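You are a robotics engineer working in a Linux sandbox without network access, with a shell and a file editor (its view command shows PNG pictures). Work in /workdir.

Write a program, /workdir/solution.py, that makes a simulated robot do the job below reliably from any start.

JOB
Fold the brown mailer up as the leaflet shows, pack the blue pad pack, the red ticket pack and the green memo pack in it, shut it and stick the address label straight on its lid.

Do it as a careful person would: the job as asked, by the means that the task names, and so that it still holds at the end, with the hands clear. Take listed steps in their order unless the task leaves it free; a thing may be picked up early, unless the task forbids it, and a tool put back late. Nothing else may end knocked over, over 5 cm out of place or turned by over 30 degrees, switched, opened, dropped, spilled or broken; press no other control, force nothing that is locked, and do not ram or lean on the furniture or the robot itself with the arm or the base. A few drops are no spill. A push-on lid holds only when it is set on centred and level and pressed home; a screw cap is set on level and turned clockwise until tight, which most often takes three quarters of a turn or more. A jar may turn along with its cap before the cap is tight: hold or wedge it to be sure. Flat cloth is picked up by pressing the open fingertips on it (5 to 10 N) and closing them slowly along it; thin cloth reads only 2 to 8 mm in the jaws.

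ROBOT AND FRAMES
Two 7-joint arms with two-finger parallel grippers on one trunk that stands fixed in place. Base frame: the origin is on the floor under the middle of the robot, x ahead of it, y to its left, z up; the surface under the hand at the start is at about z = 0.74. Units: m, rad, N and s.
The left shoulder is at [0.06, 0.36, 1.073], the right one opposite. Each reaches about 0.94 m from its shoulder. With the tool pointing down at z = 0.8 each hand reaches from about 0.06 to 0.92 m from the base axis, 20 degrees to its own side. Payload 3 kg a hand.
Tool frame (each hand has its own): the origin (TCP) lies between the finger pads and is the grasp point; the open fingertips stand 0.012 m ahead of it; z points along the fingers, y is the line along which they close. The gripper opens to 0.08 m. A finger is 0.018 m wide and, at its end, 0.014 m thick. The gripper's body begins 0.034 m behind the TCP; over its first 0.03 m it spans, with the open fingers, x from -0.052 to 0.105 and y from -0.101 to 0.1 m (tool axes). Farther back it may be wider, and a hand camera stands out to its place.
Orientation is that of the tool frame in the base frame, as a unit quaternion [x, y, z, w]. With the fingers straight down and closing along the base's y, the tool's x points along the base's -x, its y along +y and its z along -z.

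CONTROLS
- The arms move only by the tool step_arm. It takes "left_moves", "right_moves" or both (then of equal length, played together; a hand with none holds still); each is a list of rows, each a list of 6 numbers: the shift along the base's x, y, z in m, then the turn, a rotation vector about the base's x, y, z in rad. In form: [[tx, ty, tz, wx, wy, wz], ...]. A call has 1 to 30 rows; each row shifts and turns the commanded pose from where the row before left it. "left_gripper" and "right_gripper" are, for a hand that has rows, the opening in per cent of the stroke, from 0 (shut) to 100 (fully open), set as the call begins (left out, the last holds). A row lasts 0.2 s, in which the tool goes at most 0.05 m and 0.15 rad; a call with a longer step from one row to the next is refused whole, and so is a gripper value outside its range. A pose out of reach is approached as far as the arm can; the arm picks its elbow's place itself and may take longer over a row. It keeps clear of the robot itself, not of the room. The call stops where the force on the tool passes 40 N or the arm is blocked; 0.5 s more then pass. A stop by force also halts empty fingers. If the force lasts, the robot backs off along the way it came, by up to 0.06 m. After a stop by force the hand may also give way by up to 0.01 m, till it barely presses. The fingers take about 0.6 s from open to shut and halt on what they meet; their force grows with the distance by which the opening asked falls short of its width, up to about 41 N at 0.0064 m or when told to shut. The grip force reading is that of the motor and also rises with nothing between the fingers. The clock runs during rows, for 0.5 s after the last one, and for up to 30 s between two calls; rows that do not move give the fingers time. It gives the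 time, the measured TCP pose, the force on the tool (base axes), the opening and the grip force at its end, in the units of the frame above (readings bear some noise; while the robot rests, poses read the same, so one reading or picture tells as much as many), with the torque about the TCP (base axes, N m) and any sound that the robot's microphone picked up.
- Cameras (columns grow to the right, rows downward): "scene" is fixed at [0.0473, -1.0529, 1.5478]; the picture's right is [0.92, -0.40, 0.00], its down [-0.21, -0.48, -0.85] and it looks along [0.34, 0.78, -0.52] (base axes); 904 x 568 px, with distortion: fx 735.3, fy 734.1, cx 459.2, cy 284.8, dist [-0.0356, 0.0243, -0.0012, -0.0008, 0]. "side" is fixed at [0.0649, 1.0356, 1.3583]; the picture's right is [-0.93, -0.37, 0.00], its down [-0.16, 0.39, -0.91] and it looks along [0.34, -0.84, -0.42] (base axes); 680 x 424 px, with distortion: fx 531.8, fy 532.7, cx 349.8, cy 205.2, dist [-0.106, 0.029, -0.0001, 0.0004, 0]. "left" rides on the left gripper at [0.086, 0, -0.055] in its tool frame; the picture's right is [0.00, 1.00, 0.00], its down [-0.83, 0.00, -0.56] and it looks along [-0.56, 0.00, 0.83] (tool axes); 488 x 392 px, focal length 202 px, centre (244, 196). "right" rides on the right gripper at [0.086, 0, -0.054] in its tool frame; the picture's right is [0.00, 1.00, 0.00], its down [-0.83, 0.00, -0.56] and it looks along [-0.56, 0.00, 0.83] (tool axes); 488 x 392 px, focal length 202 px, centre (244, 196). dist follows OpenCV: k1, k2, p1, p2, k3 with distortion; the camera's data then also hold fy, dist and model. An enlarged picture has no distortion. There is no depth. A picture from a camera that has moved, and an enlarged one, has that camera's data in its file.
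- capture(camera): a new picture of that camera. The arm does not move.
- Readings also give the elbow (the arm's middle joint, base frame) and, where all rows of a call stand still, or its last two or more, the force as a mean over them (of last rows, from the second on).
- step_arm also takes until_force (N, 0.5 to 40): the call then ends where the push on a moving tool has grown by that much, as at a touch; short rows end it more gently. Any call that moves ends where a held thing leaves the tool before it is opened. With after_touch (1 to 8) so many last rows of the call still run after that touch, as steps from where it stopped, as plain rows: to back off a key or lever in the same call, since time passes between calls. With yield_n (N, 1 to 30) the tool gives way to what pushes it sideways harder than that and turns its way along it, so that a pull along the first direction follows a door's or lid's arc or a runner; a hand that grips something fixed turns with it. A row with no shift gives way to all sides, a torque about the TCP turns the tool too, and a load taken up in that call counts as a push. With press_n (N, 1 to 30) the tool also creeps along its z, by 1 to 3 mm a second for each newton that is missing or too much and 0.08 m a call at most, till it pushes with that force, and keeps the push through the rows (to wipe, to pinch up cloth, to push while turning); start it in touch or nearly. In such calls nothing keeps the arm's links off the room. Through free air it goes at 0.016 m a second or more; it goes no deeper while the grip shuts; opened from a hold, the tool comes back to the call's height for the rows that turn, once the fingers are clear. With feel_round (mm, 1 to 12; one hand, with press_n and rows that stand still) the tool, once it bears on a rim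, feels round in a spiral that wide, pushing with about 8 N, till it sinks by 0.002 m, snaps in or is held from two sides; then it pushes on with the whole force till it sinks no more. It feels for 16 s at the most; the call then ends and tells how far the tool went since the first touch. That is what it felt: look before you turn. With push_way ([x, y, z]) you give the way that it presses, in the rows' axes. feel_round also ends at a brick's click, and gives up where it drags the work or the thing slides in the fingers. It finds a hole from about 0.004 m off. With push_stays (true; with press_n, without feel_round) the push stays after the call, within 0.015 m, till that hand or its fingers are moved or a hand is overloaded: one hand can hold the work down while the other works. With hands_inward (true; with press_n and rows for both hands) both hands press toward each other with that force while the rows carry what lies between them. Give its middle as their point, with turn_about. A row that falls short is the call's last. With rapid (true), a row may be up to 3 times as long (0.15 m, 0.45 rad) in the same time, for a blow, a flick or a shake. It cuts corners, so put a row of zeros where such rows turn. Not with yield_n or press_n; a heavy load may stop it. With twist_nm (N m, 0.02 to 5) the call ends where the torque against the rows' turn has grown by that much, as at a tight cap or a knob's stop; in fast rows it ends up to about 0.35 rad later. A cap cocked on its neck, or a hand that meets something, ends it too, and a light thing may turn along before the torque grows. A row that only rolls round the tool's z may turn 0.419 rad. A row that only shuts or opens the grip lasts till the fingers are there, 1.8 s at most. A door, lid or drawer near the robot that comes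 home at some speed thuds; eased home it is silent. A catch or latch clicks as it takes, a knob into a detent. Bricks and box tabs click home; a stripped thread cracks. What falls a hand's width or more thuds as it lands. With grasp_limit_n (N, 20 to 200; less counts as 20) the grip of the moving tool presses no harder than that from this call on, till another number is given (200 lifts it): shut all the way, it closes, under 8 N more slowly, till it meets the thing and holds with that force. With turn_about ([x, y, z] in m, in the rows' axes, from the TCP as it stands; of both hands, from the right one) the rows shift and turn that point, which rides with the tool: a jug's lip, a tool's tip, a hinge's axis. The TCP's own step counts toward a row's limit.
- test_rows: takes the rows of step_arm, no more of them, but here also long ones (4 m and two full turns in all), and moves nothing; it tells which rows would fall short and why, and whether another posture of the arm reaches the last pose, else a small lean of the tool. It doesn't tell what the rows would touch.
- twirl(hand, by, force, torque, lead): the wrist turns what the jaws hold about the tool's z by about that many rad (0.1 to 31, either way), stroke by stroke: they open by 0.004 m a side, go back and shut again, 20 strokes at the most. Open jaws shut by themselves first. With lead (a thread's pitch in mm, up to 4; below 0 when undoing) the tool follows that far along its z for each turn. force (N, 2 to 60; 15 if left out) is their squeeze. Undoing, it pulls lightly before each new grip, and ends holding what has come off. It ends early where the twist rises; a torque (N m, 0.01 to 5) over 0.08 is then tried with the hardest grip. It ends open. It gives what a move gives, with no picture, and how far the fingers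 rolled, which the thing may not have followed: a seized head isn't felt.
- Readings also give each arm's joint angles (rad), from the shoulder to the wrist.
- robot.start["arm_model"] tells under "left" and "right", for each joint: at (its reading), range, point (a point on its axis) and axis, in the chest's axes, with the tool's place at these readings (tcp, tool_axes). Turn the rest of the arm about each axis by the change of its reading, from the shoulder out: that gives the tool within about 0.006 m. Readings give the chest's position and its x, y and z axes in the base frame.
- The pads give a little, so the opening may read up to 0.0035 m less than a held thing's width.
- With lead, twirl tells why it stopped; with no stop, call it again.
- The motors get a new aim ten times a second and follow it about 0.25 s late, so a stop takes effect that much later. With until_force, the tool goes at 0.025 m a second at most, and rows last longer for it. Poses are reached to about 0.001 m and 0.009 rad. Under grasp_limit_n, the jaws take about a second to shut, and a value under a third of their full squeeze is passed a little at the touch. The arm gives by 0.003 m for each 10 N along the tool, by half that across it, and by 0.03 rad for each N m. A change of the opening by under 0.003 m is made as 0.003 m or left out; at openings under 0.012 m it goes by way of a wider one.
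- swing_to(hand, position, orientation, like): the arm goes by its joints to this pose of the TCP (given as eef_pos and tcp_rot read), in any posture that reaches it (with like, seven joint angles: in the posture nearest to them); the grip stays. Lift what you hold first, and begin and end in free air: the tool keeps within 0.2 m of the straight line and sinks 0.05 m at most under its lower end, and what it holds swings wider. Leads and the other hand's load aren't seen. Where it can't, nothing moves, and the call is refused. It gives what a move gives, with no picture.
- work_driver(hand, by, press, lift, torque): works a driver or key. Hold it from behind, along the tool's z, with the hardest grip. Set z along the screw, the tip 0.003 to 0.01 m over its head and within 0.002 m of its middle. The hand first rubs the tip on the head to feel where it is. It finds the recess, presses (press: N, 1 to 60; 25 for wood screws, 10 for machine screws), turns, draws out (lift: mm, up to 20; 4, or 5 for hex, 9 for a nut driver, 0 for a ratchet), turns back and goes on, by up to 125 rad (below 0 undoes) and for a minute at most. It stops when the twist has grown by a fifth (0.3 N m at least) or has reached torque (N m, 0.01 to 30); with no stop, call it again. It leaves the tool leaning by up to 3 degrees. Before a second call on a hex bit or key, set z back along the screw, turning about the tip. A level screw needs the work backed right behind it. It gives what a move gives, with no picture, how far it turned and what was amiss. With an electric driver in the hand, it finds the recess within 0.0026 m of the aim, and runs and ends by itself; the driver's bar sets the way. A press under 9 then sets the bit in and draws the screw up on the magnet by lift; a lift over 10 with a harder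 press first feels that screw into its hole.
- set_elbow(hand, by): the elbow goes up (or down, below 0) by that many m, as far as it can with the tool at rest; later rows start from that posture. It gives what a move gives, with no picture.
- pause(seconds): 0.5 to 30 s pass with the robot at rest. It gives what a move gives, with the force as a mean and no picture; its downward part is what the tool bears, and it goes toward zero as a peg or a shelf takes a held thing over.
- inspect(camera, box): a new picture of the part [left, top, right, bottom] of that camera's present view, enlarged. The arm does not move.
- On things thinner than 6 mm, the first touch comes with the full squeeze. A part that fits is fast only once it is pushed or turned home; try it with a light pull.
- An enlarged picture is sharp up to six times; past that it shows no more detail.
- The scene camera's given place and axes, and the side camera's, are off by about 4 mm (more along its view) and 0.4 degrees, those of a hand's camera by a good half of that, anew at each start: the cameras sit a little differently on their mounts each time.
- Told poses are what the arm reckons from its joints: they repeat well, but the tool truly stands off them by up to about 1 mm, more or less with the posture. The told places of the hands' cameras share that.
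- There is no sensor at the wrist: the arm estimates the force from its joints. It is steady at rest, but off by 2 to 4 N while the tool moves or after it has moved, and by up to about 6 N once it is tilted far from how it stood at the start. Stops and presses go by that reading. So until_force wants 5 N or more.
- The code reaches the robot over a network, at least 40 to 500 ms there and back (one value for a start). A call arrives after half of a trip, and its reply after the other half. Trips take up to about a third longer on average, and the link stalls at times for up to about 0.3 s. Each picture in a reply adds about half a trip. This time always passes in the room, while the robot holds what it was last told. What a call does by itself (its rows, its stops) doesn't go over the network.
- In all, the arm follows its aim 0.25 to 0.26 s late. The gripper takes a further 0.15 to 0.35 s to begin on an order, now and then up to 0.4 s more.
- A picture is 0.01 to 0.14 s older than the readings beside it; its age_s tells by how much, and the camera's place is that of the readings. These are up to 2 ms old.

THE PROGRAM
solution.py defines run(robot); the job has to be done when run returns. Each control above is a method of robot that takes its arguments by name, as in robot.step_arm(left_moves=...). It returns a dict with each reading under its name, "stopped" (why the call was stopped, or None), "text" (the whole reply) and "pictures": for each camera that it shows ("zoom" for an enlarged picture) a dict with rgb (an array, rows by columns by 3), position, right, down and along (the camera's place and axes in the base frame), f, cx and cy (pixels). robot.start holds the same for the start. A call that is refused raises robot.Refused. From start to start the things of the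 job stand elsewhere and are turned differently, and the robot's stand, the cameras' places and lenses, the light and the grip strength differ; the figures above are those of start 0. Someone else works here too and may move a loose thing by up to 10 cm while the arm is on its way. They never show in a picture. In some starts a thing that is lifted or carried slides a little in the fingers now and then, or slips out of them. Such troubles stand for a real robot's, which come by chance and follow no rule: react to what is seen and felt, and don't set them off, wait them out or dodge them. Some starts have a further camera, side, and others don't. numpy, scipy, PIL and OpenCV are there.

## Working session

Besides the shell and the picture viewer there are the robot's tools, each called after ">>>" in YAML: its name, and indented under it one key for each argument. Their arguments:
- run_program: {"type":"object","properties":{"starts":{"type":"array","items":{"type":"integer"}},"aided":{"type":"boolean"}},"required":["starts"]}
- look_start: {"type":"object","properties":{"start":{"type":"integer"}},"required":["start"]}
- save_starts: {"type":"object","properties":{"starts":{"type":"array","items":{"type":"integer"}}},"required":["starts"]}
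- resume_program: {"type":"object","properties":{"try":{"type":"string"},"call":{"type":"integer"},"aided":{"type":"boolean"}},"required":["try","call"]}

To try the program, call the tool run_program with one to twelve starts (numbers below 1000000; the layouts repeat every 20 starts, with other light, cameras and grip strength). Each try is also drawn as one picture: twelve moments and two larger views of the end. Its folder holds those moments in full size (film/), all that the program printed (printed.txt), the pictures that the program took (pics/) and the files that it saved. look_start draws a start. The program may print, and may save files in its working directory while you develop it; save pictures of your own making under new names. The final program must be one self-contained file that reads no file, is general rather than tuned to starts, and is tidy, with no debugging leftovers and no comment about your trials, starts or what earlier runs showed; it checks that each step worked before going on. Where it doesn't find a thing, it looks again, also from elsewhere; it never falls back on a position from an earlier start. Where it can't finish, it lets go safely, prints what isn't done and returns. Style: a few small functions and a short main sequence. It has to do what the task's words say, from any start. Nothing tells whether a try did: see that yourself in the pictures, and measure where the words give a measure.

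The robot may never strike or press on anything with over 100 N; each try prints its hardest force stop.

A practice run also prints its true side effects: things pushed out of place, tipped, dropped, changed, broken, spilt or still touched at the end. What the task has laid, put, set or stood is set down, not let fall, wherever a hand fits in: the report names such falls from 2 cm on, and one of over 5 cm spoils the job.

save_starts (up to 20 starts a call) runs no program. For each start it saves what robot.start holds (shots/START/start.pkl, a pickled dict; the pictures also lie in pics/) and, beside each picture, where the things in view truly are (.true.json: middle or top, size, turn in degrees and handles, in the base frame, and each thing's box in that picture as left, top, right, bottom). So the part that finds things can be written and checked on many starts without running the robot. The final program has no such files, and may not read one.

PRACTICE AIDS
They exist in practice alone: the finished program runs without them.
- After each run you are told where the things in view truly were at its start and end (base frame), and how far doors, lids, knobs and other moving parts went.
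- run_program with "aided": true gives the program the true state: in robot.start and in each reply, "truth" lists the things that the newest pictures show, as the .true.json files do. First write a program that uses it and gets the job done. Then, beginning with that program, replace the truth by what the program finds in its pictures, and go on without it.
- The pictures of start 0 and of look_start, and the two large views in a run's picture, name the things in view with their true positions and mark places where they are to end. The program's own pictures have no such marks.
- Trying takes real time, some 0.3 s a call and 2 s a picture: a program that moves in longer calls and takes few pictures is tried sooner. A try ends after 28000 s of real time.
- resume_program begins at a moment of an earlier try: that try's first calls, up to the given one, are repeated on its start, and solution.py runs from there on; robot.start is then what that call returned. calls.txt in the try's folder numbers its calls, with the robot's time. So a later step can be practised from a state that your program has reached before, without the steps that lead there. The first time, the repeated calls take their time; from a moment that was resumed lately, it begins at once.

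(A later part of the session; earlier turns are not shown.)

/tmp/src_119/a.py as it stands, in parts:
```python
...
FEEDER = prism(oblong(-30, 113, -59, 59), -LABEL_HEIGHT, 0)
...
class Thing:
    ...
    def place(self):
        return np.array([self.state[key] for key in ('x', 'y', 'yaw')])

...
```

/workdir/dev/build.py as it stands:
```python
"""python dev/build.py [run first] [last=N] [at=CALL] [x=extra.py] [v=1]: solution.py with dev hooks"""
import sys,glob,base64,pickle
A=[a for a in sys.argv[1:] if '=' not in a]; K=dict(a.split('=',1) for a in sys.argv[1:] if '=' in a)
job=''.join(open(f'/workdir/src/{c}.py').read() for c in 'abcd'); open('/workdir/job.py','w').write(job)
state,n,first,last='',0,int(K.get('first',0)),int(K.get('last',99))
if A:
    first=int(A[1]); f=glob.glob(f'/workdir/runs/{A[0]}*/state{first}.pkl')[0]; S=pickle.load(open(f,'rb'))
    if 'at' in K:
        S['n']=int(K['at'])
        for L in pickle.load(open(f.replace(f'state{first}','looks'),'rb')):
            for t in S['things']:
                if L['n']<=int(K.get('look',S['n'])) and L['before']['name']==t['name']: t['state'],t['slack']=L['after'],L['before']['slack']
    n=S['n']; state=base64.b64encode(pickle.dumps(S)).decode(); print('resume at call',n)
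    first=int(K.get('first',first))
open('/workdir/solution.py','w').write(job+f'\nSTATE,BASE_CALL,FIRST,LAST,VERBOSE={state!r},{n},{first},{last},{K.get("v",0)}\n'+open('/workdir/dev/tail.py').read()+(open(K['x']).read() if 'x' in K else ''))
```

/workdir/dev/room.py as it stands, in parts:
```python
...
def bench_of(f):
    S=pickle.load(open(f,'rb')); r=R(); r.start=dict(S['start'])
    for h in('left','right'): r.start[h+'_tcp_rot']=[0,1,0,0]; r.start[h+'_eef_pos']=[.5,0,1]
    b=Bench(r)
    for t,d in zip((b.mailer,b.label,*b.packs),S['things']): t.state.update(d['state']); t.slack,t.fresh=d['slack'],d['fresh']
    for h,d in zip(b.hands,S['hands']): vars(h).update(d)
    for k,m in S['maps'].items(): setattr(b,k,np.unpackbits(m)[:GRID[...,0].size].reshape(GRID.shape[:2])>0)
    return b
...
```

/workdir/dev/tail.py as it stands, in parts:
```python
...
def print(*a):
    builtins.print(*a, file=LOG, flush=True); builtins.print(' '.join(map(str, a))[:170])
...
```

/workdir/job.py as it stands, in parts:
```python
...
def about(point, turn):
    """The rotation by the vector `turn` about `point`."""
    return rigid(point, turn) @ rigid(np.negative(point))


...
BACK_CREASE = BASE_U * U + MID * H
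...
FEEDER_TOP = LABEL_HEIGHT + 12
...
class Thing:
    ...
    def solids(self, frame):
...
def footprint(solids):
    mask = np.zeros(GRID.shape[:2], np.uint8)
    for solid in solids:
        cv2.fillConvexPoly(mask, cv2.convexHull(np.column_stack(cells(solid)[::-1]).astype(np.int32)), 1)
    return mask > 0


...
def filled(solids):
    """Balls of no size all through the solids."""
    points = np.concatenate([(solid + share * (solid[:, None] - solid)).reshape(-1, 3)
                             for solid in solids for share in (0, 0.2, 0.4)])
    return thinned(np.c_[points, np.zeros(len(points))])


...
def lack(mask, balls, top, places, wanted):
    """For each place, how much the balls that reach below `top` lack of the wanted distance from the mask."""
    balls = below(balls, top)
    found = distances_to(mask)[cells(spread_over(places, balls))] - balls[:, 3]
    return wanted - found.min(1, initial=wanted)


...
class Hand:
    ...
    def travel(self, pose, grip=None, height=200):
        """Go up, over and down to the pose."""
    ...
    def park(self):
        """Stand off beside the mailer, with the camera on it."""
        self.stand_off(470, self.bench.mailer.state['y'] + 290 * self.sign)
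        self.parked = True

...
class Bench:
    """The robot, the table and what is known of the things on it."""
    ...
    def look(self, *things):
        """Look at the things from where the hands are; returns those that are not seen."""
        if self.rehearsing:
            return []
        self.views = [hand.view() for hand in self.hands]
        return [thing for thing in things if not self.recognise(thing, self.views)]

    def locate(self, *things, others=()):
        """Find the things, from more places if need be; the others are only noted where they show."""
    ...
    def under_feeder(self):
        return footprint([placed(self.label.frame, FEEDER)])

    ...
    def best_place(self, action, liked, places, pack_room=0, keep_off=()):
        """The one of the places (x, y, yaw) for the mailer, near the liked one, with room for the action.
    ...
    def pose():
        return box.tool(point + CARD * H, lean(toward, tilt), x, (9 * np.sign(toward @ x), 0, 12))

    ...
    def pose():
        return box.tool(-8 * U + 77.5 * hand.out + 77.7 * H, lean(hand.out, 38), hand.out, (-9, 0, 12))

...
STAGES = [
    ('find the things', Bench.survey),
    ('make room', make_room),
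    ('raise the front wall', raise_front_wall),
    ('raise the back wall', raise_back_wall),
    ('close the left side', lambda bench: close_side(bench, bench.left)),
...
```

View /workdir/pics/a.png

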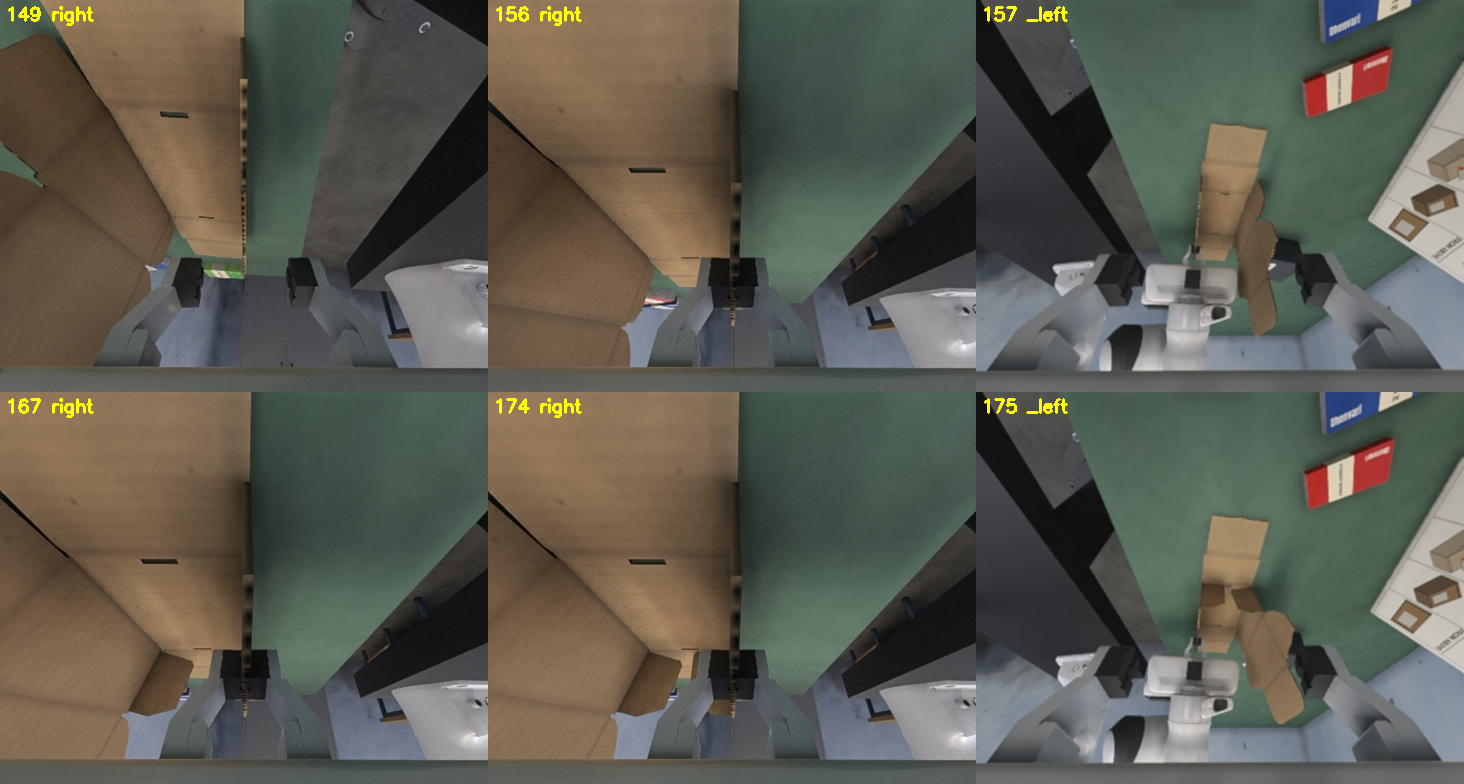

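View /workdir/pics/b.png

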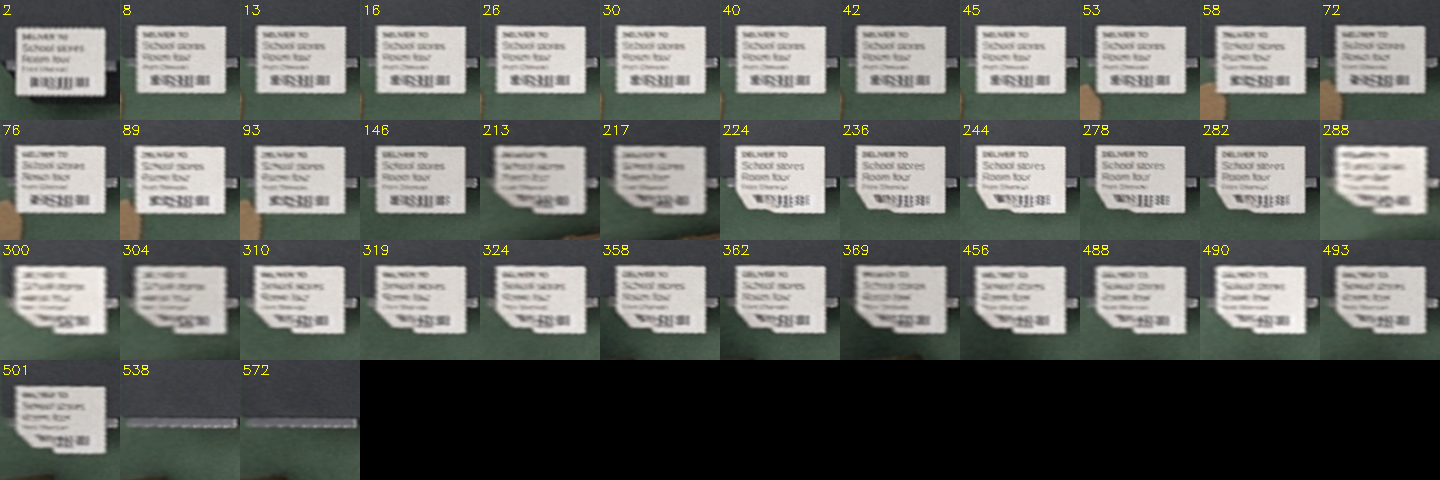

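```bash
cd /workdir && export OMP_NUM_THREADS=1 OPENBLAS_NUM_THREADS=1 && cat > /tmp/ed.py <<'EOF'
import sys; sys.path.insert(0,'dev'); from sub import sub
sub('c', "def best_place(self, action, liked, places, pack_room=0, keep_off=()):", "def best_place(self, action, liked, places, tipping=0, pack_room=0, keep_off=()):")
sub('c', '''        In a rehearsal, packs can still be set aside; the room that is needed is then noted in `claimed`.
''', '''        The action may tip the mailer back by `tipping`. In a rehearsal, packs can still be set aside;
        the room that is needed is then noted in `claimed`.
''')
sub('c', '''        own = filled(box.solids(np.eye(4)))
        cost, hands =''', '''        own, tipped = (filled(box.solids(about(BACK_CREASE, pitch * V))) for pitch in (0, tipping))
        cost, hands =''')
sub('c', "lack(mask, np.r_[own, hands], top, places, 15)", "lack(mask, np.r_[own, tipped, hands], top, places, 15)")
sub('d', "work, (525, 20 - 40 * hand.sign, -3 + 4 * hand.sign))", "work, (525, 20 - 40 * hand.sign, -3 + 4 * hand.sign), tipping=25)")
sub('c', '''    """Go to `pose()` beside a loose thing; follow it if it has moved by more than `play`, but not beyond `leash`."""
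    for _ in range(4):
        before = thing.place
        hand.travel(pose(), grip, height)
        if hand.bench.look(thing):
            hand.park()
            hand.bench.locate(thing)
''', '''    """Go to `pose()` beside a loose thing; follow it if it has moved by more than `play`, but not beyond `leash`.

    A thing that can't be made out from close by has to show, unmoved, from farther off.
    """
    confirmed = False
    for _ in range(4):
        before = thing.place
        hand.travel(pose(), grip, height)
        if hand.bench.look(thing) and not confirmed:
            hand.park()
            hand.bench.locate(thing)
            confirmed = np.abs(thing.place - before).max() < play
''')
EOF
python /tmp/ed.py && python dev/build.py && cp /tmp/job_119.py solution.py && cat > /tmp/t.py <<'EOF'
import sys; sys.path[:0]=['/workdir','/workdir/dev']
from room import *
import job
class Stop(Exception): pass
seen={}
for d in sorted(glob.glob('/workdir/runs/1[01][0-9]_start*'),reverse=True):
    n=int(d.split('start')[1])%20
    if n not in seen and glob.glob(d+'/state8.pkl') and glob.glob(d+'/state3.pkl'): seen[n]=d
best=Bench.best_place
for n in sorted(seen):
    o=f'{n:2d}'
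    for st in(4,5):
        b=bench_of(f'{seen[n]}/state{st}.pkl'); b.claimed=footprint([]); b.locate_all=lambda:None
        def spy(action,liked,places,tipping):
            global o
            for t in(0,tipping):
                p=np.array(list(best(b,action,liked,places,tipping=t).values()))
                gap=60-lack(b.under_feeder(),filled(b.mailer.solids(about(BACK_CREASE,25*V))),FEEDER_TOP,p[None],60)[0]
                if t==0 or (p!=p0).any(): o+=f"  {'->' if t else '|'} {p} gap {gap:.0f}"
                p0=p
            raise Stop
        b.best_place=spy
        try: STAGES[st][1](b)
        except Stop: pass
    print(o,flush=True)
EOF
python /tmp/t.py
```

```text
 0  | [462. -44.  15.] gap 15  | [522.  64. -15.] gap 60
 1  | [426. -32. -15.] gap -10  -> [390.  -8.   0.] gap 15  | [462. 124. -30.] gap 60
 2  | [522. -32.   0.] gap 36  | [522.   76.   -7.5] gap 60
 3  | [534.  40.   0.] gap 16  | [522. 136. -15.] gap 60
 4  | [510.  -56.    7.5] gap -5  -> [486.  -44.    7.5] gap 15  | [510.  88. -15.] gap 60
 5  | [474. -20. -15.] gap -21  -> [438.  16.   0.] gap 25  | [474.  136.  -22.5] gap 60
 6  | [498.    4.   -7.5] gap -16  -> [510.   40.   -7.5] gap 14  | [474.   52.  -22.5] gap 57
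 7  | [498. -80.   0.] gap 14  | [522.   76.   -7.5] gap 60
 8  | [522.   4.   0.] gap 25  | [486. 100. -15.] gap 60
 9  | [522. -20.   0.] gap 21  | [522.  64. -15.] gap 60
10  | [510.  -8.   0.] gap 55  | [510.   88.   -7.5] gap 60
11  | [522. -20.   0.] gap 60  | [522.   64.   -7.5] gap 60
12  | [510. -56.   0.] gap 58  | [522.   64.   -7.5] gap 60
13  | [498.  -56.   -7.5] gap 15  | [510.   76.   -7.5] gap 60
14  | [474.  -20.   -7.5] gap -14  -> [450.    4.   -7.5] gap 16  | [474.  100.  -22.5] gap 60
15  | [522. -20.   0.] gap 43  | [522.   64.   -7.5] gap 60
16  | [474.   28.   -7.5] gap 5  -> [474.   40.   -7.5] gap 18  | [474.  88. -30.] gap 60
17  | [522.   -8.   -7.5] gap 16  | [510. 100. -15.] gap 60
18  | [498.  -20.   -7.5] gap 16  | [486.  88. -15.] gap 60
19  | [498. -20.   0.] gap -5  -> [498.   4.   0.] gap 16  | [486. 112. -15.] gap 60
```

```bash
cd /workdir && export OMP_NUM_THREADS=1 OPENBLAS_NUM_THREADS=1 && cat > dev/e.py <<'EOF'
_best2, _meets = Bench.best_place, Bench.meets_feeder
def forced(bench, action, liked, places, **k):
    if tuple(liked) == (510, -40, 7) and np.abs(bench.label.place[:2] - (500, -229)).max() < 10:
        print('FORCED'); return dict(x=560, y=-32, yaw=23)
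    return _best2(bench, action, liked, places, **k)
def meets(bench, action):
    m = _meets(bench, action)
    if m and not bench.rehearsing: print('MEETS FEEDER', bench.mailer.place)
    return m
Bench.best_place, Bench.meets_feeder = forced, meets
EOF
python dev/build.py x=dev/e.py
```

```text
(no output)
```

>>> run_program:
  starts: [221,204,205,206,214,216,219]

```text
start 221: the program ran to its end; ended at 1606 s after 754 calls; force stops 1, the hardest at 40 N; side effects: none; picture: runs/120_start221/film.png
truly, at the start (base frame, m): brown mailer middle [0.408, -0.011, 0.741], turned -88.0 degrees; blue pad pack middle [0.54, 0.322, 0.748], turned -169.0 degrees; brown mailer inside top [0.412, -0.011, 0.743], turned -88.0 degrees; red ticket pack middle [0.585, 0.219, 0.748], turned -166.0 degrees; green memo pack middle [0.34, 0.358, 0.748], turned 65.0 degrees; address label middle [0.501, -0.23, 0.816], turned -75.0 degrees; label feeder middle [0.552, -0.217, 0.777], turned -75.0 degrees; brown mailer right back ear middle [0.497, -0.11, 0.741], turned to 0.0 degrees (shut 90.0, open 0.0); brown mailer right lid wing middle [0.583, -0.101, 0.741], turned to 0.0 degrees (shut 90.0, open 0.0); brown mailer back wall middle [0.495, -0.007, 0.741], turned to -0.0 degrees (shut 90.0, open 0.0); brown mailer right outer wall middle [0.413, -0.13, 0.741], turned to -0.0 degrees (shut 90.0, open 0.0); brown mailer right wall top middle [0.414, -0.169, 0.741], turned to -0.0 degrees (shut 90.0, open 0.0); brown mailer lid middle [0.58, -0.003, 0.741], turned to -0.0 degrees (shut 90.0, open 0.0); brown mailer right inner wall middle [0.416, -0.206, 0.741], turned to -0.0 degrees (shut 90.0, open 0.0); brown mailer tuck flap middle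 [0.661, 0.0, 0.741], turned to -0.0 degrees (shut 90.0, open 0.0); brown mailer right front ear middle [0.327, -0.117, 0.741], turned to -0.0 degrees (shut 90.0, open 0.0)
truly, at the end (base frame, m): brown mailer middle [0.5, 0.032, 0.741], turned -91.0 degrees; blue pad pack middle [0.499, 0.028, 0.751], turned -90.0 degrees; brown mailer inside top [0.504, 0.032, 0.743], turned -91.0 degrees; red ticket pack middle [0.498, 0.029, 0.767], turned -91.0 degrees; green memo pack middle [0.499, 0.031, 0.783], turned 90.0 degrees; address label middle [0.497, 0.014, 0.812], turned -94.0 degrees; label feeder middle [0.552, -0.217, 0.777], turned -75.0 degrees; brown mailer right wall top middle [0.499, -0.048, 0.813], turned to 90.1 degrees (shut 90.0, open 0.0); brown mailer left wall top middle [0.501, 0.112, 0.813], turned to 89.4 degrees (shut 90.0, open 0.0); brown mailer right outer wall middle [0.499, -0.052, 0.777], turned to 89.6 degrees (shut 90.0, open 0.0); brown mailer left outer wall middle [0.501, 0.115, 0.777], turned to 89.6 degrees (shut 90.0, open 0.0); brown mailer left front ear middle [0.471, 0.112, 0.776], turned to 89.5 degrees (shut 90.0, open 0.0); brown mailer right front ear middle [0.47, -0.048, 0.776], turned to 89.7 degrees (shut 90.0, open 0.0); brown mailer right lid wing middle [0.501, -0.04, 0.784], turned to 91.4 degrees (shut 90.0, open 0.0); brown mailer left lid wing middle [0.503, 0.103, 0.784], turned to 91.1 degrees (shut 90.0, open 0.0); brown mailer left inner wall middle [0.501, 0.108, 0.778], turned to 90.0 degrees (shut 90.0, open 0.0)
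truly, parts that move: brown mailer right back ear turns from 90 (shut) to 0 (open) degrees: 0 at the start, -19.3 to 167.9 on the way, 90 at the end; brown mailer right lid wing turns from 90 (shut) to 0 (open) degrees: 0 at the start, -13.1 to 165.2 on the way, 91.4 at the end; brown mailer back wall turns from 90 (shut) to 0 (open) degrees: -0 at the start, -0 to 144.8 on the way, 91.1 at the end; brown mailer right outer wall turns from 90 (shut) to 0 (open) degrees: -0 at the start, -0 to 90.4 on the way, 89.6 at the end; brown mailer right wall top turns from 90 (shut) to 0 (open) degrees: -0 at the start, -0.5 to 98.6 on the way, 90.1 at the end; brown mailer lid turns from 90 (shut) to 0 (open) degrees: -0 at the start, -103.2 to 91.5 on the way, 91.5 at the end; brown mailer right inner wall turns from 90 (shut) to 0 (open) degrees: -0 at the start, -0 to 115.1 on the way, 89.3 at the end; brown mailer tuck flap turns from 90 (shut) to 0 (open) degrees: -0 at the start, -0 to 114.1 on the way, 88.1 at the end
 #57 120s make_room green NOT FOUND [390. 400.   0.] q0.00 s0.62
FORCED
MEETS FEEDER [556.5 -33.3  22.1]
press the label down: the lid has come open
press the label down: the lid has come open
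press the label down: the lid has come open
press the label down: the lid has come open
END #754 1605s cpu 94

start 204: the program ran to its end; ended at 1342 s after 533 calls; force stops 0; side effects: none; picture: runs/120_start204/film.png
truly, at the start (base frame, m): brown mailer middle [0.526, 0.002, 0.741], turned -77.0 degrees; blue pad pack middle [0.634, 0.336, 0.748], turned -149.0 degrees; brown mailer inside top [0.529, 0.003, 0.743], turned -77.0 degrees; red ticket pack middle [0.63, 0.238, 0.748], turned 179.0 degrees; green memo pack middle [0.443, 0.35, 0.748], turned -125.0 degrees; address label middle [0.632, -0.226, 0.816], turned -82.0 degrees; brown mailer right inner wall middle [0.57, -0.188, 0.741], turned to -0.0 degrees (shut 90.0, open 0.0); brown mailer right wall top middle [0.562, -0.151, 0.741], turned to -0.0 degrees (shut 90.0, open 0.0); label feeder middle [0.685, -0.219, 0.777], turned -82.0 degrees; brown mailer right outer wall middle [0.553, -0.114, 0.741], turned to -0.0 degrees (shut 90.0, open 0.0); brown mailer right front ear middle [0.466, -0.117, 0.741], turned to -0.0 degrees (shut 90.0, open 0.0); brown mailer right back ear middle [0.632, -0.078, 0.741], turned to 0.0 degrees (shut 90.0, open 0.0); brown mailer front wall middle [0.441, -0.017, 0.741], turned to 0.0 degrees (shut 90.0, open 0.0); brown mailer left inner wall middle [0.481, 0.193, 0.741], turned to -0.0 degrees (shut 90.0, open 0.0); brown mailer right lid wing middle [0.715, -0.054, 0.741], turned to 0.0 degrees (shut 90.0, open 0.0); brown mailer back wall middle [0.61, 0.022, 0.741], turned to -0.0 degrees (shut 90.0, open 0.0)
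truly, at the end (base frame, m): brown mailer middle [0.501, 0.005, 0.741], turned -91.0 degrees; blue pad pack middle [0.502, 0.003, 0.751], turned -91.0 degrees; brown mailer inside top [0.505, 0.005, 0.743], turned -91.0 degrees; red ticket pack middle [0.501, 0.004, 0.767], turned -91.0 degrees; green memo pack middle [0.502, 0.007, 0.783], turned -92.0 degrees; address label middle [0.501, -0.013, 0.812], turned -91.0 degrees; brown mailer right wall top middle [0.499, -0.075, 0.813], turned to 89.4 degrees (shut 90.0, open 0.0); brown mailer left wall top middle [0.503, 0.085, 0.813], turned to 89.9 degrees (shut 90.0, open 0.0); brown mailer right outer wall middle [0.499, -0.079, 0.777], turned to 89.6 degrees (shut 90.0, open 0.0); brown mailer left outer wall middle [0.503, 0.088, 0.777], turned to 89.6 degrees (shut 90.0, open 0.0); brown mailer left front ear middle [0.474, 0.086, 0.776], turned to 89.4 degrees (shut 90.0, open 0.0); brown mailer right front ear middle [0.47, -0.075, 0.776], turned to 89.5 degrees (shut 90.0, open 0.0); brown mailer right lid wing middle [0.502, -0.067, 0.784], turned to 89.8 degrees (shut 90.0, open 0.0); brown mailer left lid wing middle [0.505, 0.077, 0.784], turned to 89.2 degrees (shut 90.0, open 0.0); brown mailer right inner wall middle [0.499, -0.072, 0.778], turned to 90.0 degrees (shut 90.0, open 0.0); brown mailer left inner wall middle [0.503, 0.081, 0.778], turned to 89.5 degrees (shut 90.0, open 0.0)
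truly, parts that move: brown mailer right inner wall turns from 90 (shut) to 0 (open) degrees: -0 at the start, -0 to 117.9 on the way, 90 at the end; brown mailer right wall top turns from 90 (shut) to 0 (open) degrees: -0 at the start, -0.4 to 98.3 on the way, 89.4 at the end; brown mailer right outer wall turns from 90 (shut) to 0 (open) degrees: -0 at the start, -0 to 90.4 on the way, 89.6 at the end; brown mailer right front ear turns from 90 (shut) to 0 (open) degrees: -0 at the start, -13.1 to 152.5 on the way, 89.5 at the end; brown mailer right back ear turns from 90 (shut) to 0 (open) degrees: 0 at the start, -21.6 to 168.5 on the way, 90 at the end; brown mailer front wall turns from 90 (shut) to 0 (open) degrees: 0 at the start, 0 to 141.4 on the way, 89.3 at the end; brown mailer left inner wall turns from 90 (shut) to 0 (open) degrees: -0 at the start, -0 to 118.6 on the way, 89.5 at the end; brown mailer right lid wing turns from 90 (shut) to 0 (open) degrees: 0 at the start, -12.4 to 161.1 on the way, 89.8 at the end
END #533 1340s cpu 78

start 205: the program ran to its end; ended at 1384 s after 552 calls; force stops 2, the hardest at 40 N; side effects: none; picture: runs/120_start205/film.png
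truly, at the start (base frame, m): brown mailer middle [0.409, 0.103, 0.741], turned -94.0 degrees; blue pad pack middle [0.614, 0.412, 0.748], turned -138.0 degrees; brown mailer inside top [0.413, 0.103, 0.743], turned -94.0 degrees; red ticket pack middle [0.605, 0.283, 0.748], turned 180.0 degrees; green memo pack middle [0.392, 0.375, 0.748], turned 18.0 degrees; address label middle [0.56, -0.188, 0.816], turned -75.0 degrees; brown mailer right lid wing middle [0.574, -0.006, 0.741], turned to 0.0 degrees (shut 90.0, open 0.0); brown mailer right back ear middle [0.487, -0.005, 0.741], turned to 0.0 degrees (shut 90.0, open 0.0); brown mailer lid middle [0.581, 0.092, 0.741], turned to -0.0 degrees (shut 90.0, open 0.0); brown mailer left inner wall middle [0.422, 0.299, 0.741], turned to -0.0 degrees (shut 90.0, open 0.0); brown mailer back wall middle [0.496, 0.097, 0.741], turned to -0.0 degrees (shut 90.0, open 0.0); brown mailer left wall top middle [0.419, 0.261, 0.741], turned to -0.0 degrees (shut 90.0, open 0.0); brown mailer tuck flap middle [0.662, 0.086, 0.741], turned to -0.0 degrees (shut 90.0, open 0.0); label feeder middle [0.611, -0.174, 0.777], turned -75.0 degrees; brown mailer left outer wall middle [0.417, 0.222, 0.741], turned to -0.0 degrees (shut 90.0, open 0.0); brown mailer right outer wall middle [0.401, -0.015, 0.741], turned to -0.0 degrees (shut 90.0, open 0.0)
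truly, at the end (base frame, m): brown mailer middle [0.499, 0.018, 0.741], turned -91.0 degrees; blue pad pack middle [0.5, 0.018, 0.751], turned -91.0 degrees; brown mailer inside top [0.503, 0.018, 0.743], turned -91.0 degrees; red ticket pack middle [0.499, 0.02, 0.767], turned -91.0 degrees; green memo pack middle [0.5, 0.021, 0.783], turned 89.0 degrees; address label middle [0.502, 0.001, 0.812], turned -90.0 degrees; brown mailer right wall top middle [0.498, -0.062, 0.813], turned to 90.4 degrees (shut 90.0, open 0.0); label feeder middle [0.611, -0.174, 0.777], turned -75.0 degrees; brown mailer left wall top middle [0.5, 0.098, 0.812], turned to 90.6 degrees (shut 90.0, open 0.0); brown mailer right outer wall middle [0.498, -0.066, 0.777], turned to 89.6 degrees (shut 90.0, open 0.0); brown mailer left outer wall middle [0.5, 0.102, 0.777], turned to 89.6 degrees (shut 90.0, open 0.0); brown mailer right front ear middle [0.469, -0.062, 0.776], turned to 89.7 degrees (shut 90.0, open 0.0); brown mailer right lid wing middle [0.5, -0.054, 0.784], turned to 90.8 degrees (shut 90.0, open 0.0); brown mailer left front ear middle [0.471, 0.098, 0.776], turned to 89.5 degrees (shut 90.0, open 0.0); brown mailer right inner wall middle [0.498, -0.058, 0.778], turned to 89.1 degrees (shut 90.0, open 0.0); brown mailer left lid wing middle [0.502, 0.09, 0.784], turned to 90.9 degrees (shut 90.0, open 0.0)
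truly, parts that move: brown mailer right lid wing turns from 90 (shut) to 0 (open) degrees: 0 at the start, -12.1 to 162.7 on the way, 90.8 at the end; brown mailer right back ear turns from 90 (shut) to 0 (open) degrees: 0 at the start, -21.2 to 166 on the way, 90 at the end; brown mailer lid turns from 90 (shut) to 0 (open) degrees: -0 at the start, -102.2 to 91.5 on the way, 91.5 at the end; brown mailer left inner wall turns from 90 (shut) to 0 (open) degrees: -0 at the start, -0 to 110.7 on the way, 88.8 at the end; brown mailer back wall turns from 90 (shut) to 0 (open) degrees: -0 at the start, -0 to 145.5 on the way, 91.1 at the end; brown mailer left wall top turns from 90 (shut) to 0 (open) degrees: -0 at the start, -0 to 91.7 on the way, 90.6 at the end; brown mailer tuck flap turns from 90 (shut) to 0 (open) degrees: -0 at the start, -0 to 114.3 on the way, 88.1 at the end; brown mailer left outer wall turns from 90 (shut) to 0 (open) degrees: -0 at the start, -0 to 90.3 on the way, 89.6 at the end
   #38 slide stopped in row 2 (left hand): the force on the tool passed its limit at 40 N (the readings []
   #49 slide stopped in row 9 (left hand): the force on the tool passed its limit at 40 N (the readings []
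END #552 1383s cpu 79

start 206: the program ran to its end; ended at 1311 s after 585 calls; force stops 1, the hardest at 43 N; side effects: none; picture: runs/120_start206/film.png
truly, at the start (base frame, m): brown mailer middle [0.402, 0.108, 0.741], turned -102.0 degrees; blue pad pack middle [0.686, 0.348, 0.748], turned 79.0 degrees; brown mailer inside top [0.406, 0.107, 0.743], turned -102.0 degrees; red ticket pack middle [0.565, 0.309, 0.748], turned 161.0 degrees; green memo pack middle [0.566, 0.422, 0.748], turned 48.0 degrees; address label middle [0.599, -0.173, 0.816], turned -67.0 degrees; brown mailer left inner wall middle [0.443, 0.299, 0.741], turned to -0.0 degrees (shut 90.0, open 0.0); brown mailer left wall top middle [0.435, 0.262, 0.741], turned to -0.0 degrees (shut 90.0, open 0.0); brown mailer right wall top middle [0.369, -0.046, 0.741], turned to -0.0 degrees (shut 90.0, open 0.0); brown mailer right inner wall middle [0.361, -0.083, 0.741], turned to -0.0 degrees (shut 90.0, open 0.0); brown mailer right outer wall middle [0.377, -0.008, 0.741], turned to -0.0 degrees (shut 90.0, open 0.0); brown mailer right back ear middle [0.464, -0.01, 0.741], turned to 0.0 degrees (shut 90.0, open 0.0); brown mailer left outer wall middle [0.427, 0.224, 0.741], turned to -0.0 degrees (shut 90.0, open 0.0); brown mailer right front ear middle [0.297, 0.025, 0.741], turned to -0.0 degrees (shut 90.0, open 0.0); brown mailer right lid wing middle [0.549, -0.024, 0.741], turned to 0.0 degrees (shut 90.0, open 0.0); brown mailer left front ear middle [0.34, 0.226, 0.741], turned to -0.0 degrees (shut 90.0, open 0.0)
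truly, at the end (base frame, m): brown mailer middle [0.505, 0.005, 0.741], turned -91.0 degrees; blue pad pack middle [0.506, 0.002, 0.751], turned 88.0 degrees; brown mailer inside top [0.509, 0.005, 0.743], turned -91.0 degrees; red ticket pack middle [0.505, 0.002, 0.767], turned -92.0 degrees; green memo pack middle [0.506, 0.007, 0.783], turned 88.0 degrees; address label middle [0.503, -0.013, 0.812], turned -89.0 degrees; brown mailer right wall top middle [0.503, -0.075, 0.813], turned to 90.2 degrees (shut 90.0, open 0.0); brown mailer left wall top middle [0.507, 0.085, 0.812], turned to 90.6 degrees (shut 90.0, open 0.0); brown mailer right outer wall middle [0.503, -0.078, 0.777], turned to 89.6 degrees (shut 90.0, open 0.0); brown mailer left outer wall middle [0.507, 0.089, 0.777], turned to 89.6 degrees (shut 90.0, open 0.0); brown mailer left front ear middle [0.478, 0.086, 0.776], turned to 89.5 degrees (shut 90.0, open 0.0); brown mailer right front ear middle [0.474, -0.074, 0.776], turned to 89.7 degrees (shut 90.0, open 0.0); brown mailer right lid wing middle [0.506, -0.067, 0.784], turned to 90.4 degrees (shut 90.0, open 0.0); brown mailer right inner wall middle [0.503, -0.071, 0.778], turned to 89.2 degrees (shut 90.0, open 0.0); brown mailer left lid wing middle [0.509, 0.076, 0.784], turned to 92.0 degrees (shut 90.0, open 0.0); brown mailer left inner wall middle [0.507, 0.081, 0.778], turned to 88.8 degrees (shut 90.0, open 0.0)
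truly, parts that move: brown mailer left inner wall turns from 90 (shut) to 0 (open) degrees: -0 at the start, -0 to 110.3 on the way, 88.8 at the end; brown mailer left wall top turns from 90 (shut) to 0 (open) degrees: -0 at the start, -0 to 90.7 on the way, 90.6 at the end; brown mailer right wall top turns from 90 (shut) to 0 (open) degrees: -0 at the start, -0.6 to 98.7 on the way, 90.2 at the end; brown mailer right inner wall turns from 90 (shut) to 0 (open) degrees: -0 at the start, -0 to 110.1 on the way, 89.2 at the end; brown mailer right outer wall turns from 90 (shut) to 0 (open) degrees: -0 at the start, -0 to 90.3 on the way, 89.6 at the end; brown mailer right back ear turns from 90 (shut) to 0 (open) degrees: 0 at the start, -12.7 to 167.6 on the way, 90 at the end; brown mailer left outer wall turns from 90 (shut) to 0 (open) degrees: -0 at the start, -0.1 to 90.3 on the way, 89.6 at the end; brown mailer right front ear turns from 90 (shut) to 0 (open) degrees: -0 at the start, -10.7 to 155.3 on the way, 89.7 at the end
make room: the blue pad pack has been moved
END #585 1311s cpu 98

start 214: the program ran to its end; ended at 1227 s after 555 calls; force stops 0; side effects: none; picture: runs/120_start214/film.png
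truly, at the start (base frame, m): brown mailer middle [0.396, 0.057, 0.741], turned -75.0 degrees; blue pad pack middle [0.64, 0.353, 0.748], turned 23.0 degrees; brown mailer inside top [0.4, 0.058, 0.743], turned -75.0 degrees; red ticket pack middle [0.596, 0.253, 0.748], turned 165.0 degrees; green memo pack middle [0.391, 0.344, 0.748], turned 71.0 degrees; address label middle [0.574, -0.165, 0.816], turned -111.0 degrees; brown mailer right back ear middle [0.505, -0.02, 0.741], turned to 0.0 degrees (shut 90.0, open 0.0); brown mailer right lid wing middle [0.587, 0.007, 0.741], turned to 0.0 degrees (shut 90.0, open 0.0); label feeder middle [0.624, -0.184, 0.777], turned -111.0 degrees; brown mailer right outer wall middle [0.427, -0.058, 0.741], turned to -0.0 degrees (shut 90.0, open 0.0); brown mailer right wall top middle [0.437, -0.095, 0.741], turned to -0.0 degrees (shut 90.0, open 0.0); brown mailer back wall middle [0.48, 0.08, 0.741], turned to -0.0 degrees (shut 90.0, open 0.0); brown mailer right inner wall middle [0.447, -0.132, 0.741], turned to -0.0 degrees (shut 90.0, open 0.0); brown mailer lid middle [0.563, 0.102, 0.741], turned to -0.0 degrees (shut 90.0, open 0.0); brown mailer tuck flap middle [0.642, 0.123, 0.741], turned to -0.0 degrees (shut 90.0, open 0.0); brown mailer right front ear middle [0.34, -0.064, 0.741], turned to -0.0 degrees (shut 90.0, open 0.0)
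truly, at the end (base frame, m): brown mailer middle [0.503, 0.027, 0.741], turned -90.0 degrees; blue pad pack middle [0.503, 0.028, 0.751], turned 90.0 degrees; brown mailer inside top [0.507, 0.027, 0.743], turned -90.0 degrees; red ticket pack middle [0.503, 0.028, 0.767], turned -91.0 degrees; green memo pack middle [0.503, 0.031, 0.783], turned 89.0 degrees; address label middle [0.506, 0.011, 0.812], turned -90.0 degrees; brown mailer right wall top middle [0.502, -0.053, 0.813], turned to 90.2 degrees (shut 90.0, open 0.0); label feeder middle [0.623, -0.184, 0.777], turned -111.0 degrees; brown mailer left wall top middle [0.503, 0.107, 0.813], turned to 89.1 degrees (shut 90.0, open 0.0); brown mailer right outer wall middle [0.502, -0.056, 0.777], turned to 89.6 degrees (shut 90.0, open 0.0); brown mailer right front ear middle [0.473, -0.053, 0.776], turned to 89.7 degrees (shut 90.0, open 0.0); brown mailer left outer wall middle [0.503, 0.111, 0.777], turned to 89.6 degrees (shut 90.0, open 0.0); brown mailer right lid wing middle [0.505, -0.045, 0.784], turned to 90.8 degrees (shut 90.0, open 0.0); brown mailer right inner wall middle [0.502, -0.049, 0.778], turned to 89.3 degrees (shut 90.0, open 0.0); brown mailer left front ear middle [0.474, 0.107, 0.776], turned to 89.5 degrees (shut 90.0, open 0.0); brown mailer left lid wing middle [0.506, 0.099, 0.784], turned to 89.2 degrees (shut 90.0, open 0.0)
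truly, parts that move: brown mailer right back ear turns from 90 (shut) to 0 (open) degrees: 0 at the start, -21.3 to 164.8 on the way, 90 at the end; brown mailer right lid wing turns from 90 (shut) to 0 (open) degrees: 0 at the start, -12.2 to 164.7 on the way, 90.8 at the end; brown mailer right outer wall turns from 90 (shut) to 0 (open) degrees: -0 at the start, -0 to 90.4 on the way, 89.6 at the end; brown mailer right wall top turns from 90 (shut) to 0 (open) degrees: -0 at the start, -0.5 to 98.9 on the way, 90.2 at the end; brown mailer back wall turns from 90 (shut) to 0 (open) degrees: -0 at the start, -0 to 145.6 on the way, 91.1 at the end; brown mailer right inner wall turns from 90 (shut) to 0 (open) degrees: -0 at the start, -0 to 118.6 on the way, 89.3 at the end; brown mailer lid turns from 90 (shut) to 0 (open) degrees: -0 at the start, -102.7 to 91.5 on the way, 91.5 at the end; brown mailer tuck flap turns from 90 (shut) to 0 (open) degrees: -0 at the start, -0 to 114.1 on the way, 88.1 at the end
END #555 1226s cpu 78

start 216: the program ran to its end; ended at 1291 s after 546 calls; force stops 0; side effects: none; picture: runs/120_start216/film.png
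truly, at the start (base frame, m): brown mailer middle [0.479, 0.109, 0.741], turned -118.0 degrees; blue pad pack middle [0.659, 0.399, 0.748], turned 71.0 degrees; brown mailer inside top [0.482, 0.107, 0.743], turned -118.0 degrees; red ticket pack middle [0.534, 0.382, 0.748], turned -147.0 degrees; green memo pack middle [0.362, 0.4, 0.748], turned 57.0 degrees; address label middle [0.546, -0.182, 0.816], turned -106.0 degrees; brown mailer back wall middle [0.556, 0.068, 0.741], turned to -0.0 degrees (shut 90.0, open 0.0); brown mailer right back ear middle [0.506, -0.022, 0.741], turned to 0.0 degrees (shut 90.0, open 0.0); brown mailer lid middle [0.631, 0.028, 0.741], turned to -0.0 degrees (shut 90.0, open 0.0); brown mailer right lid wing middle [0.584, -0.058, 0.741], turned to 0.0 degrees (shut 90.0, open 0.0); brown mailer right outer wall middle [0.423, 0.004, 0.741], turned to -0.0 degrees (shut 90.0, open 0.0); brown mailer left back ear middle [0.603, 0.159, 0.741], turned to 0.0 degrees (shut 90.0, open 0.0); brown mailer left lid wing middle [0.676, 0.114, 0.741], turned to 0.0 degrees (shut 90.0, open 0.0); brown mailer right wall top middle [0.404, -0.03, 0.741], turned to -0.0 degrees (shut 90.0, open 0.0); brown mailer tuck flap middle [0.703, -0.011, 0.741], turned to -0.0 degrees (shut 90.0, open 0.0); brown mailer left front ear middle [0.452, 0.24, 0.741], turned to -0.0 degrees (shut 90.0, open 0.0)
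truly, at the end (base frame, m): brown mailer middle [0.501, 0.005, 0.741], turned -98.0 degrees; blue pad pack middle [0.502, 0.005, 0.751], turned 83.0 degrees; brown mailer inside top [0.505, 0.004, 0.743], turned -98.0 degrees; red ticket pack middle [0.502, 0.006, 0.767], turned -98.0 degrees; green memo pack middle [0.502, 0.009, 0.783], turned 82.0 degrees; address label middle [0.496, -0.012, 0.812], turned -96.0 degrees; label feeder middle [0.597, -0.197, 0.777], turned -106.0 degrees; brown mailer right wall top middle [0.491, -0.075, 0.813], turned to 89.2 degrees (shut 90.0, open 0.0); brown mailer left wall top middle [0.512, 0.084, 0.812], turned to 90.5 degrees (shut 90.0, open 0.0); brown mailer right outer wall middle [0.49, -0.078, 0.777], turned to 89.6 degrees (shut 90.0, open 0.0); brown mailer left front ear middle [0.483, 0.088, 0.776], turned to 89.5 degrees (shut 90.0, open 0.0); brown mailer left outer wall middle [0.512, 0.088, 0.777], turned to 89.6 degrees (shut 90.0, open 0.0); brown mailer right lid wing middle [0.494, -0.066, 0.784], turned to 91.4 degrees (shut 90.0, open 0.0); brown mailer right inner wall middle [0.491, -0.071, 0.778], turned to 90.2 degrees (shut 90.0, open 0.0); brown mailer right back ear middle [0.519, -0.078, 0.775], turned to 90.0 degrees (shut 90.0, open 0.0); brown mailer left lid wing middle [0.513, 0.076, 0.784], turned to 89.9 degrees (shut 90.0, open 0.0)
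truly, parts that move: brown mailer back wall turns from 90 (shut) to 0 (open) degrees: -0 at the start, -0 to 146.1 on the way, 91.1 at the end; brown mailer right back ear turns from 90 (shut) to 0 (open) degrees: 0 at the start, -22.7 to 167.3 on the way, 90 at the end; brown mailer lid turns from 90 (shut) to 0 (open) degrees: -0 at the start, -102 to 91.5 on the way, 91.5 at the end; brown mailer right lid wing turns from 90 (shut) to 0 (open) degrees: 0 at the start, -12.2 to 162.5 on the way, 91.4 at the end; brown mailer right outer wall turns from 90 (shut) to 0 (open) degrees: -0 at the start, -0 to 90.4 on the way, 89.6 at the end; brown mailer left back ear turns from 90 (shut) to 0 (open) degrees: 0 at the start, -22.7 to 152.4 on the way, 89.5 at the end; brown mailer left lid wing turns from 90 (shut) to 0 (open) degrees: 0 at the start, -1.4 to 161.3 on the way, 89.9 at the end; brown mailer right wall top turns from 90 (shut) to 0 (open) degrees: -0 at the start, -0.4 to 99.1 on the way, 89.2 at the end
END #546 1290s cpu 77

start 219: the program ran to its end; ended at 1443 s after 582 calls; force stops 0; side effects: none; picture: runs/120_start219/film.png
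truly, at the start (base frame, m): brown mailer middle [0.503, 0.141, 0.741], turned -106.0 degrees; blue pad pack middle [0.684, 0.288, 0.748], turned 145.0 degrees; brown mailer inside top [0.507, 0.14, 0.743], turned -106.0 degrees; red ticket pack middle [0.444, 0.41, 0.748], turned -79.0 degrees; green memo pack middle [0.631, 0.412, 0.748], turned 97.0 degrees; address label middle [0.611, -0.201, 0.816], turned -74.0 degrees; brown mailer right lid wing middle [0.64, -0.002, 0.741], turned to 0.0 degrees (shut 90.0, open 0.0); brown mailer tuck flap middle [0.747, 0.069, 0.741], turned to -0.0 degrees (shut 90.0, open 0.0); brown mailer lid middle [0.668, 0.092, 0.741], turned to -0.0 degrees (shut 90.0, open 0.0); label feeder middle [0.662, -0.187, 0.777], turned -74.0 degrees; brown mailer right back ear middle [0.556, 0.018, 0.741], turned to 0.0 degrees (shut 90.0, open 0.0); brown mailer back wall middle [0.587, 0.116, 0.741], turned to -0.0 degrees (shut 90.0, open 0.0); brown mailer left lid wing middle [0.695, 0.186, 0.741], turned to 0.0 degrees (shut 90.0, open 0.0); mailer leaflet middle [0.966, 0.064, 0.873], turned -106.0 degrees; brown mailer right outer wall middle [0.469, 0.027, 0.741], turned to -0.0 degrees (shut 90.0, open 0.0); brown mailer right wall top middle [0.458, -0.011, 0.741], turned to -0.0 degrees (shut 90.0, open 0.0)
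truly, at the end (base frame, m): brown mailer middle [0.505, -0.001, 0.741], turned -90.0 degrees; blue pad pack middle [0.506, 0.0, 0.751], turned -90.0 degrees; brown mailer inside top [0.509, -0.001, 0.743], turned -90.0 degrees; red ticket pack middle [0.505, 0.002, 0.767], turned 90.0 degrees; green memo pack middle [0.505, 0.004, 0.783], turned -91.0 degrees; address label middle [0.507, -0.018, 0.812], turned -91.0 degrees; brown mailer right wall top middle [0.505, -0.081, 0.813], turned to 89.2 degrees (shut 90.0, open 0.0); brown mailer left wall top middle [0.506, 0.08, 0.813], turned to 89.7 degrees (shut 90.0, open 0.0); brown mailer right outer wall middle [0.505, -0.084, 0.777], turned to 89.6 degrees (shut 90.0, open 0.0); brown mailer right front ear middle [0.475, -0.08, 0.776], turned to 89.7 degrees (shut 90.0, open 0.0); brown mailer right lid wing middle [0.507, -0.072, 0.784], turned to 91.8 degrees (shut 90.0, open 0.0); brown mailer right inner wall middle [0.505, -0.077, 0.778], turned to 90.2 degrees (shut 90.0, open 0.0); brown mailer left outer wall middle [0.506, 0.083, 0.777], turned to 89.6 degrees (shut 90.0, open 0.0); brown mailer left front ear middle [0.477, 0.08, 0.776], turned to 89.5 degrees (shut 90.0, open 0.0); brown mailer left lid wing middle [0.508, 0.072, 0.784], turned to 89.2 degrees (shut 90.0, open 0.0); brown mailer right back ear middle [0.533, -0.081, 0.775], turned to 90.0 degrees (shut 90.0, open 0.0)
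truly, parts that move: brown mailer right lid wing turns from 90 (shut) to 0 (open) degrees: 0 at the start, -12.8 to 164.6 on the way, 91.8 at the end; brown mailer tuck flap turns from 90 (shut) to 0 (open) degrees: -0 at the start, -0 to 114.2 on the way, 88.1 at the end; brown mailer lid turns from 90 (shut) to 0 (open) degrees: -0 at the start, -103 to 91.5 on the way, 91.5 at the end; brown mailer right back ear turns from 90 (shut) to 0 (open) degrees: 0 at the start, -21.5 to 166.8 on the way, 90 at the end; brown mailer back wall turns from 90 (shut) to 0 (open) degrees: -0 at the start, -0 to 145.6 on the way, 91.1 at the end; brown mailer left lid wing turns from 90 (shut) to 0 (open) degrees: 0 at the start, -0.3 to 155.1 on the way, 89.2 at the end; brown mailer right outer wall turns from 90 (shut) to 0 (open) degrees: -0 at the start, -0 to 90.4 on the way, 89.6 at the end; brown mailer right wall top turns from 90 (shut) to 0 (open) degrees: -0 at the start, -0.4 to 99.1 on the way, 89.2 at the end
put the packs in: the green memo pack has been moved
END #582 1442s cpu 93
```

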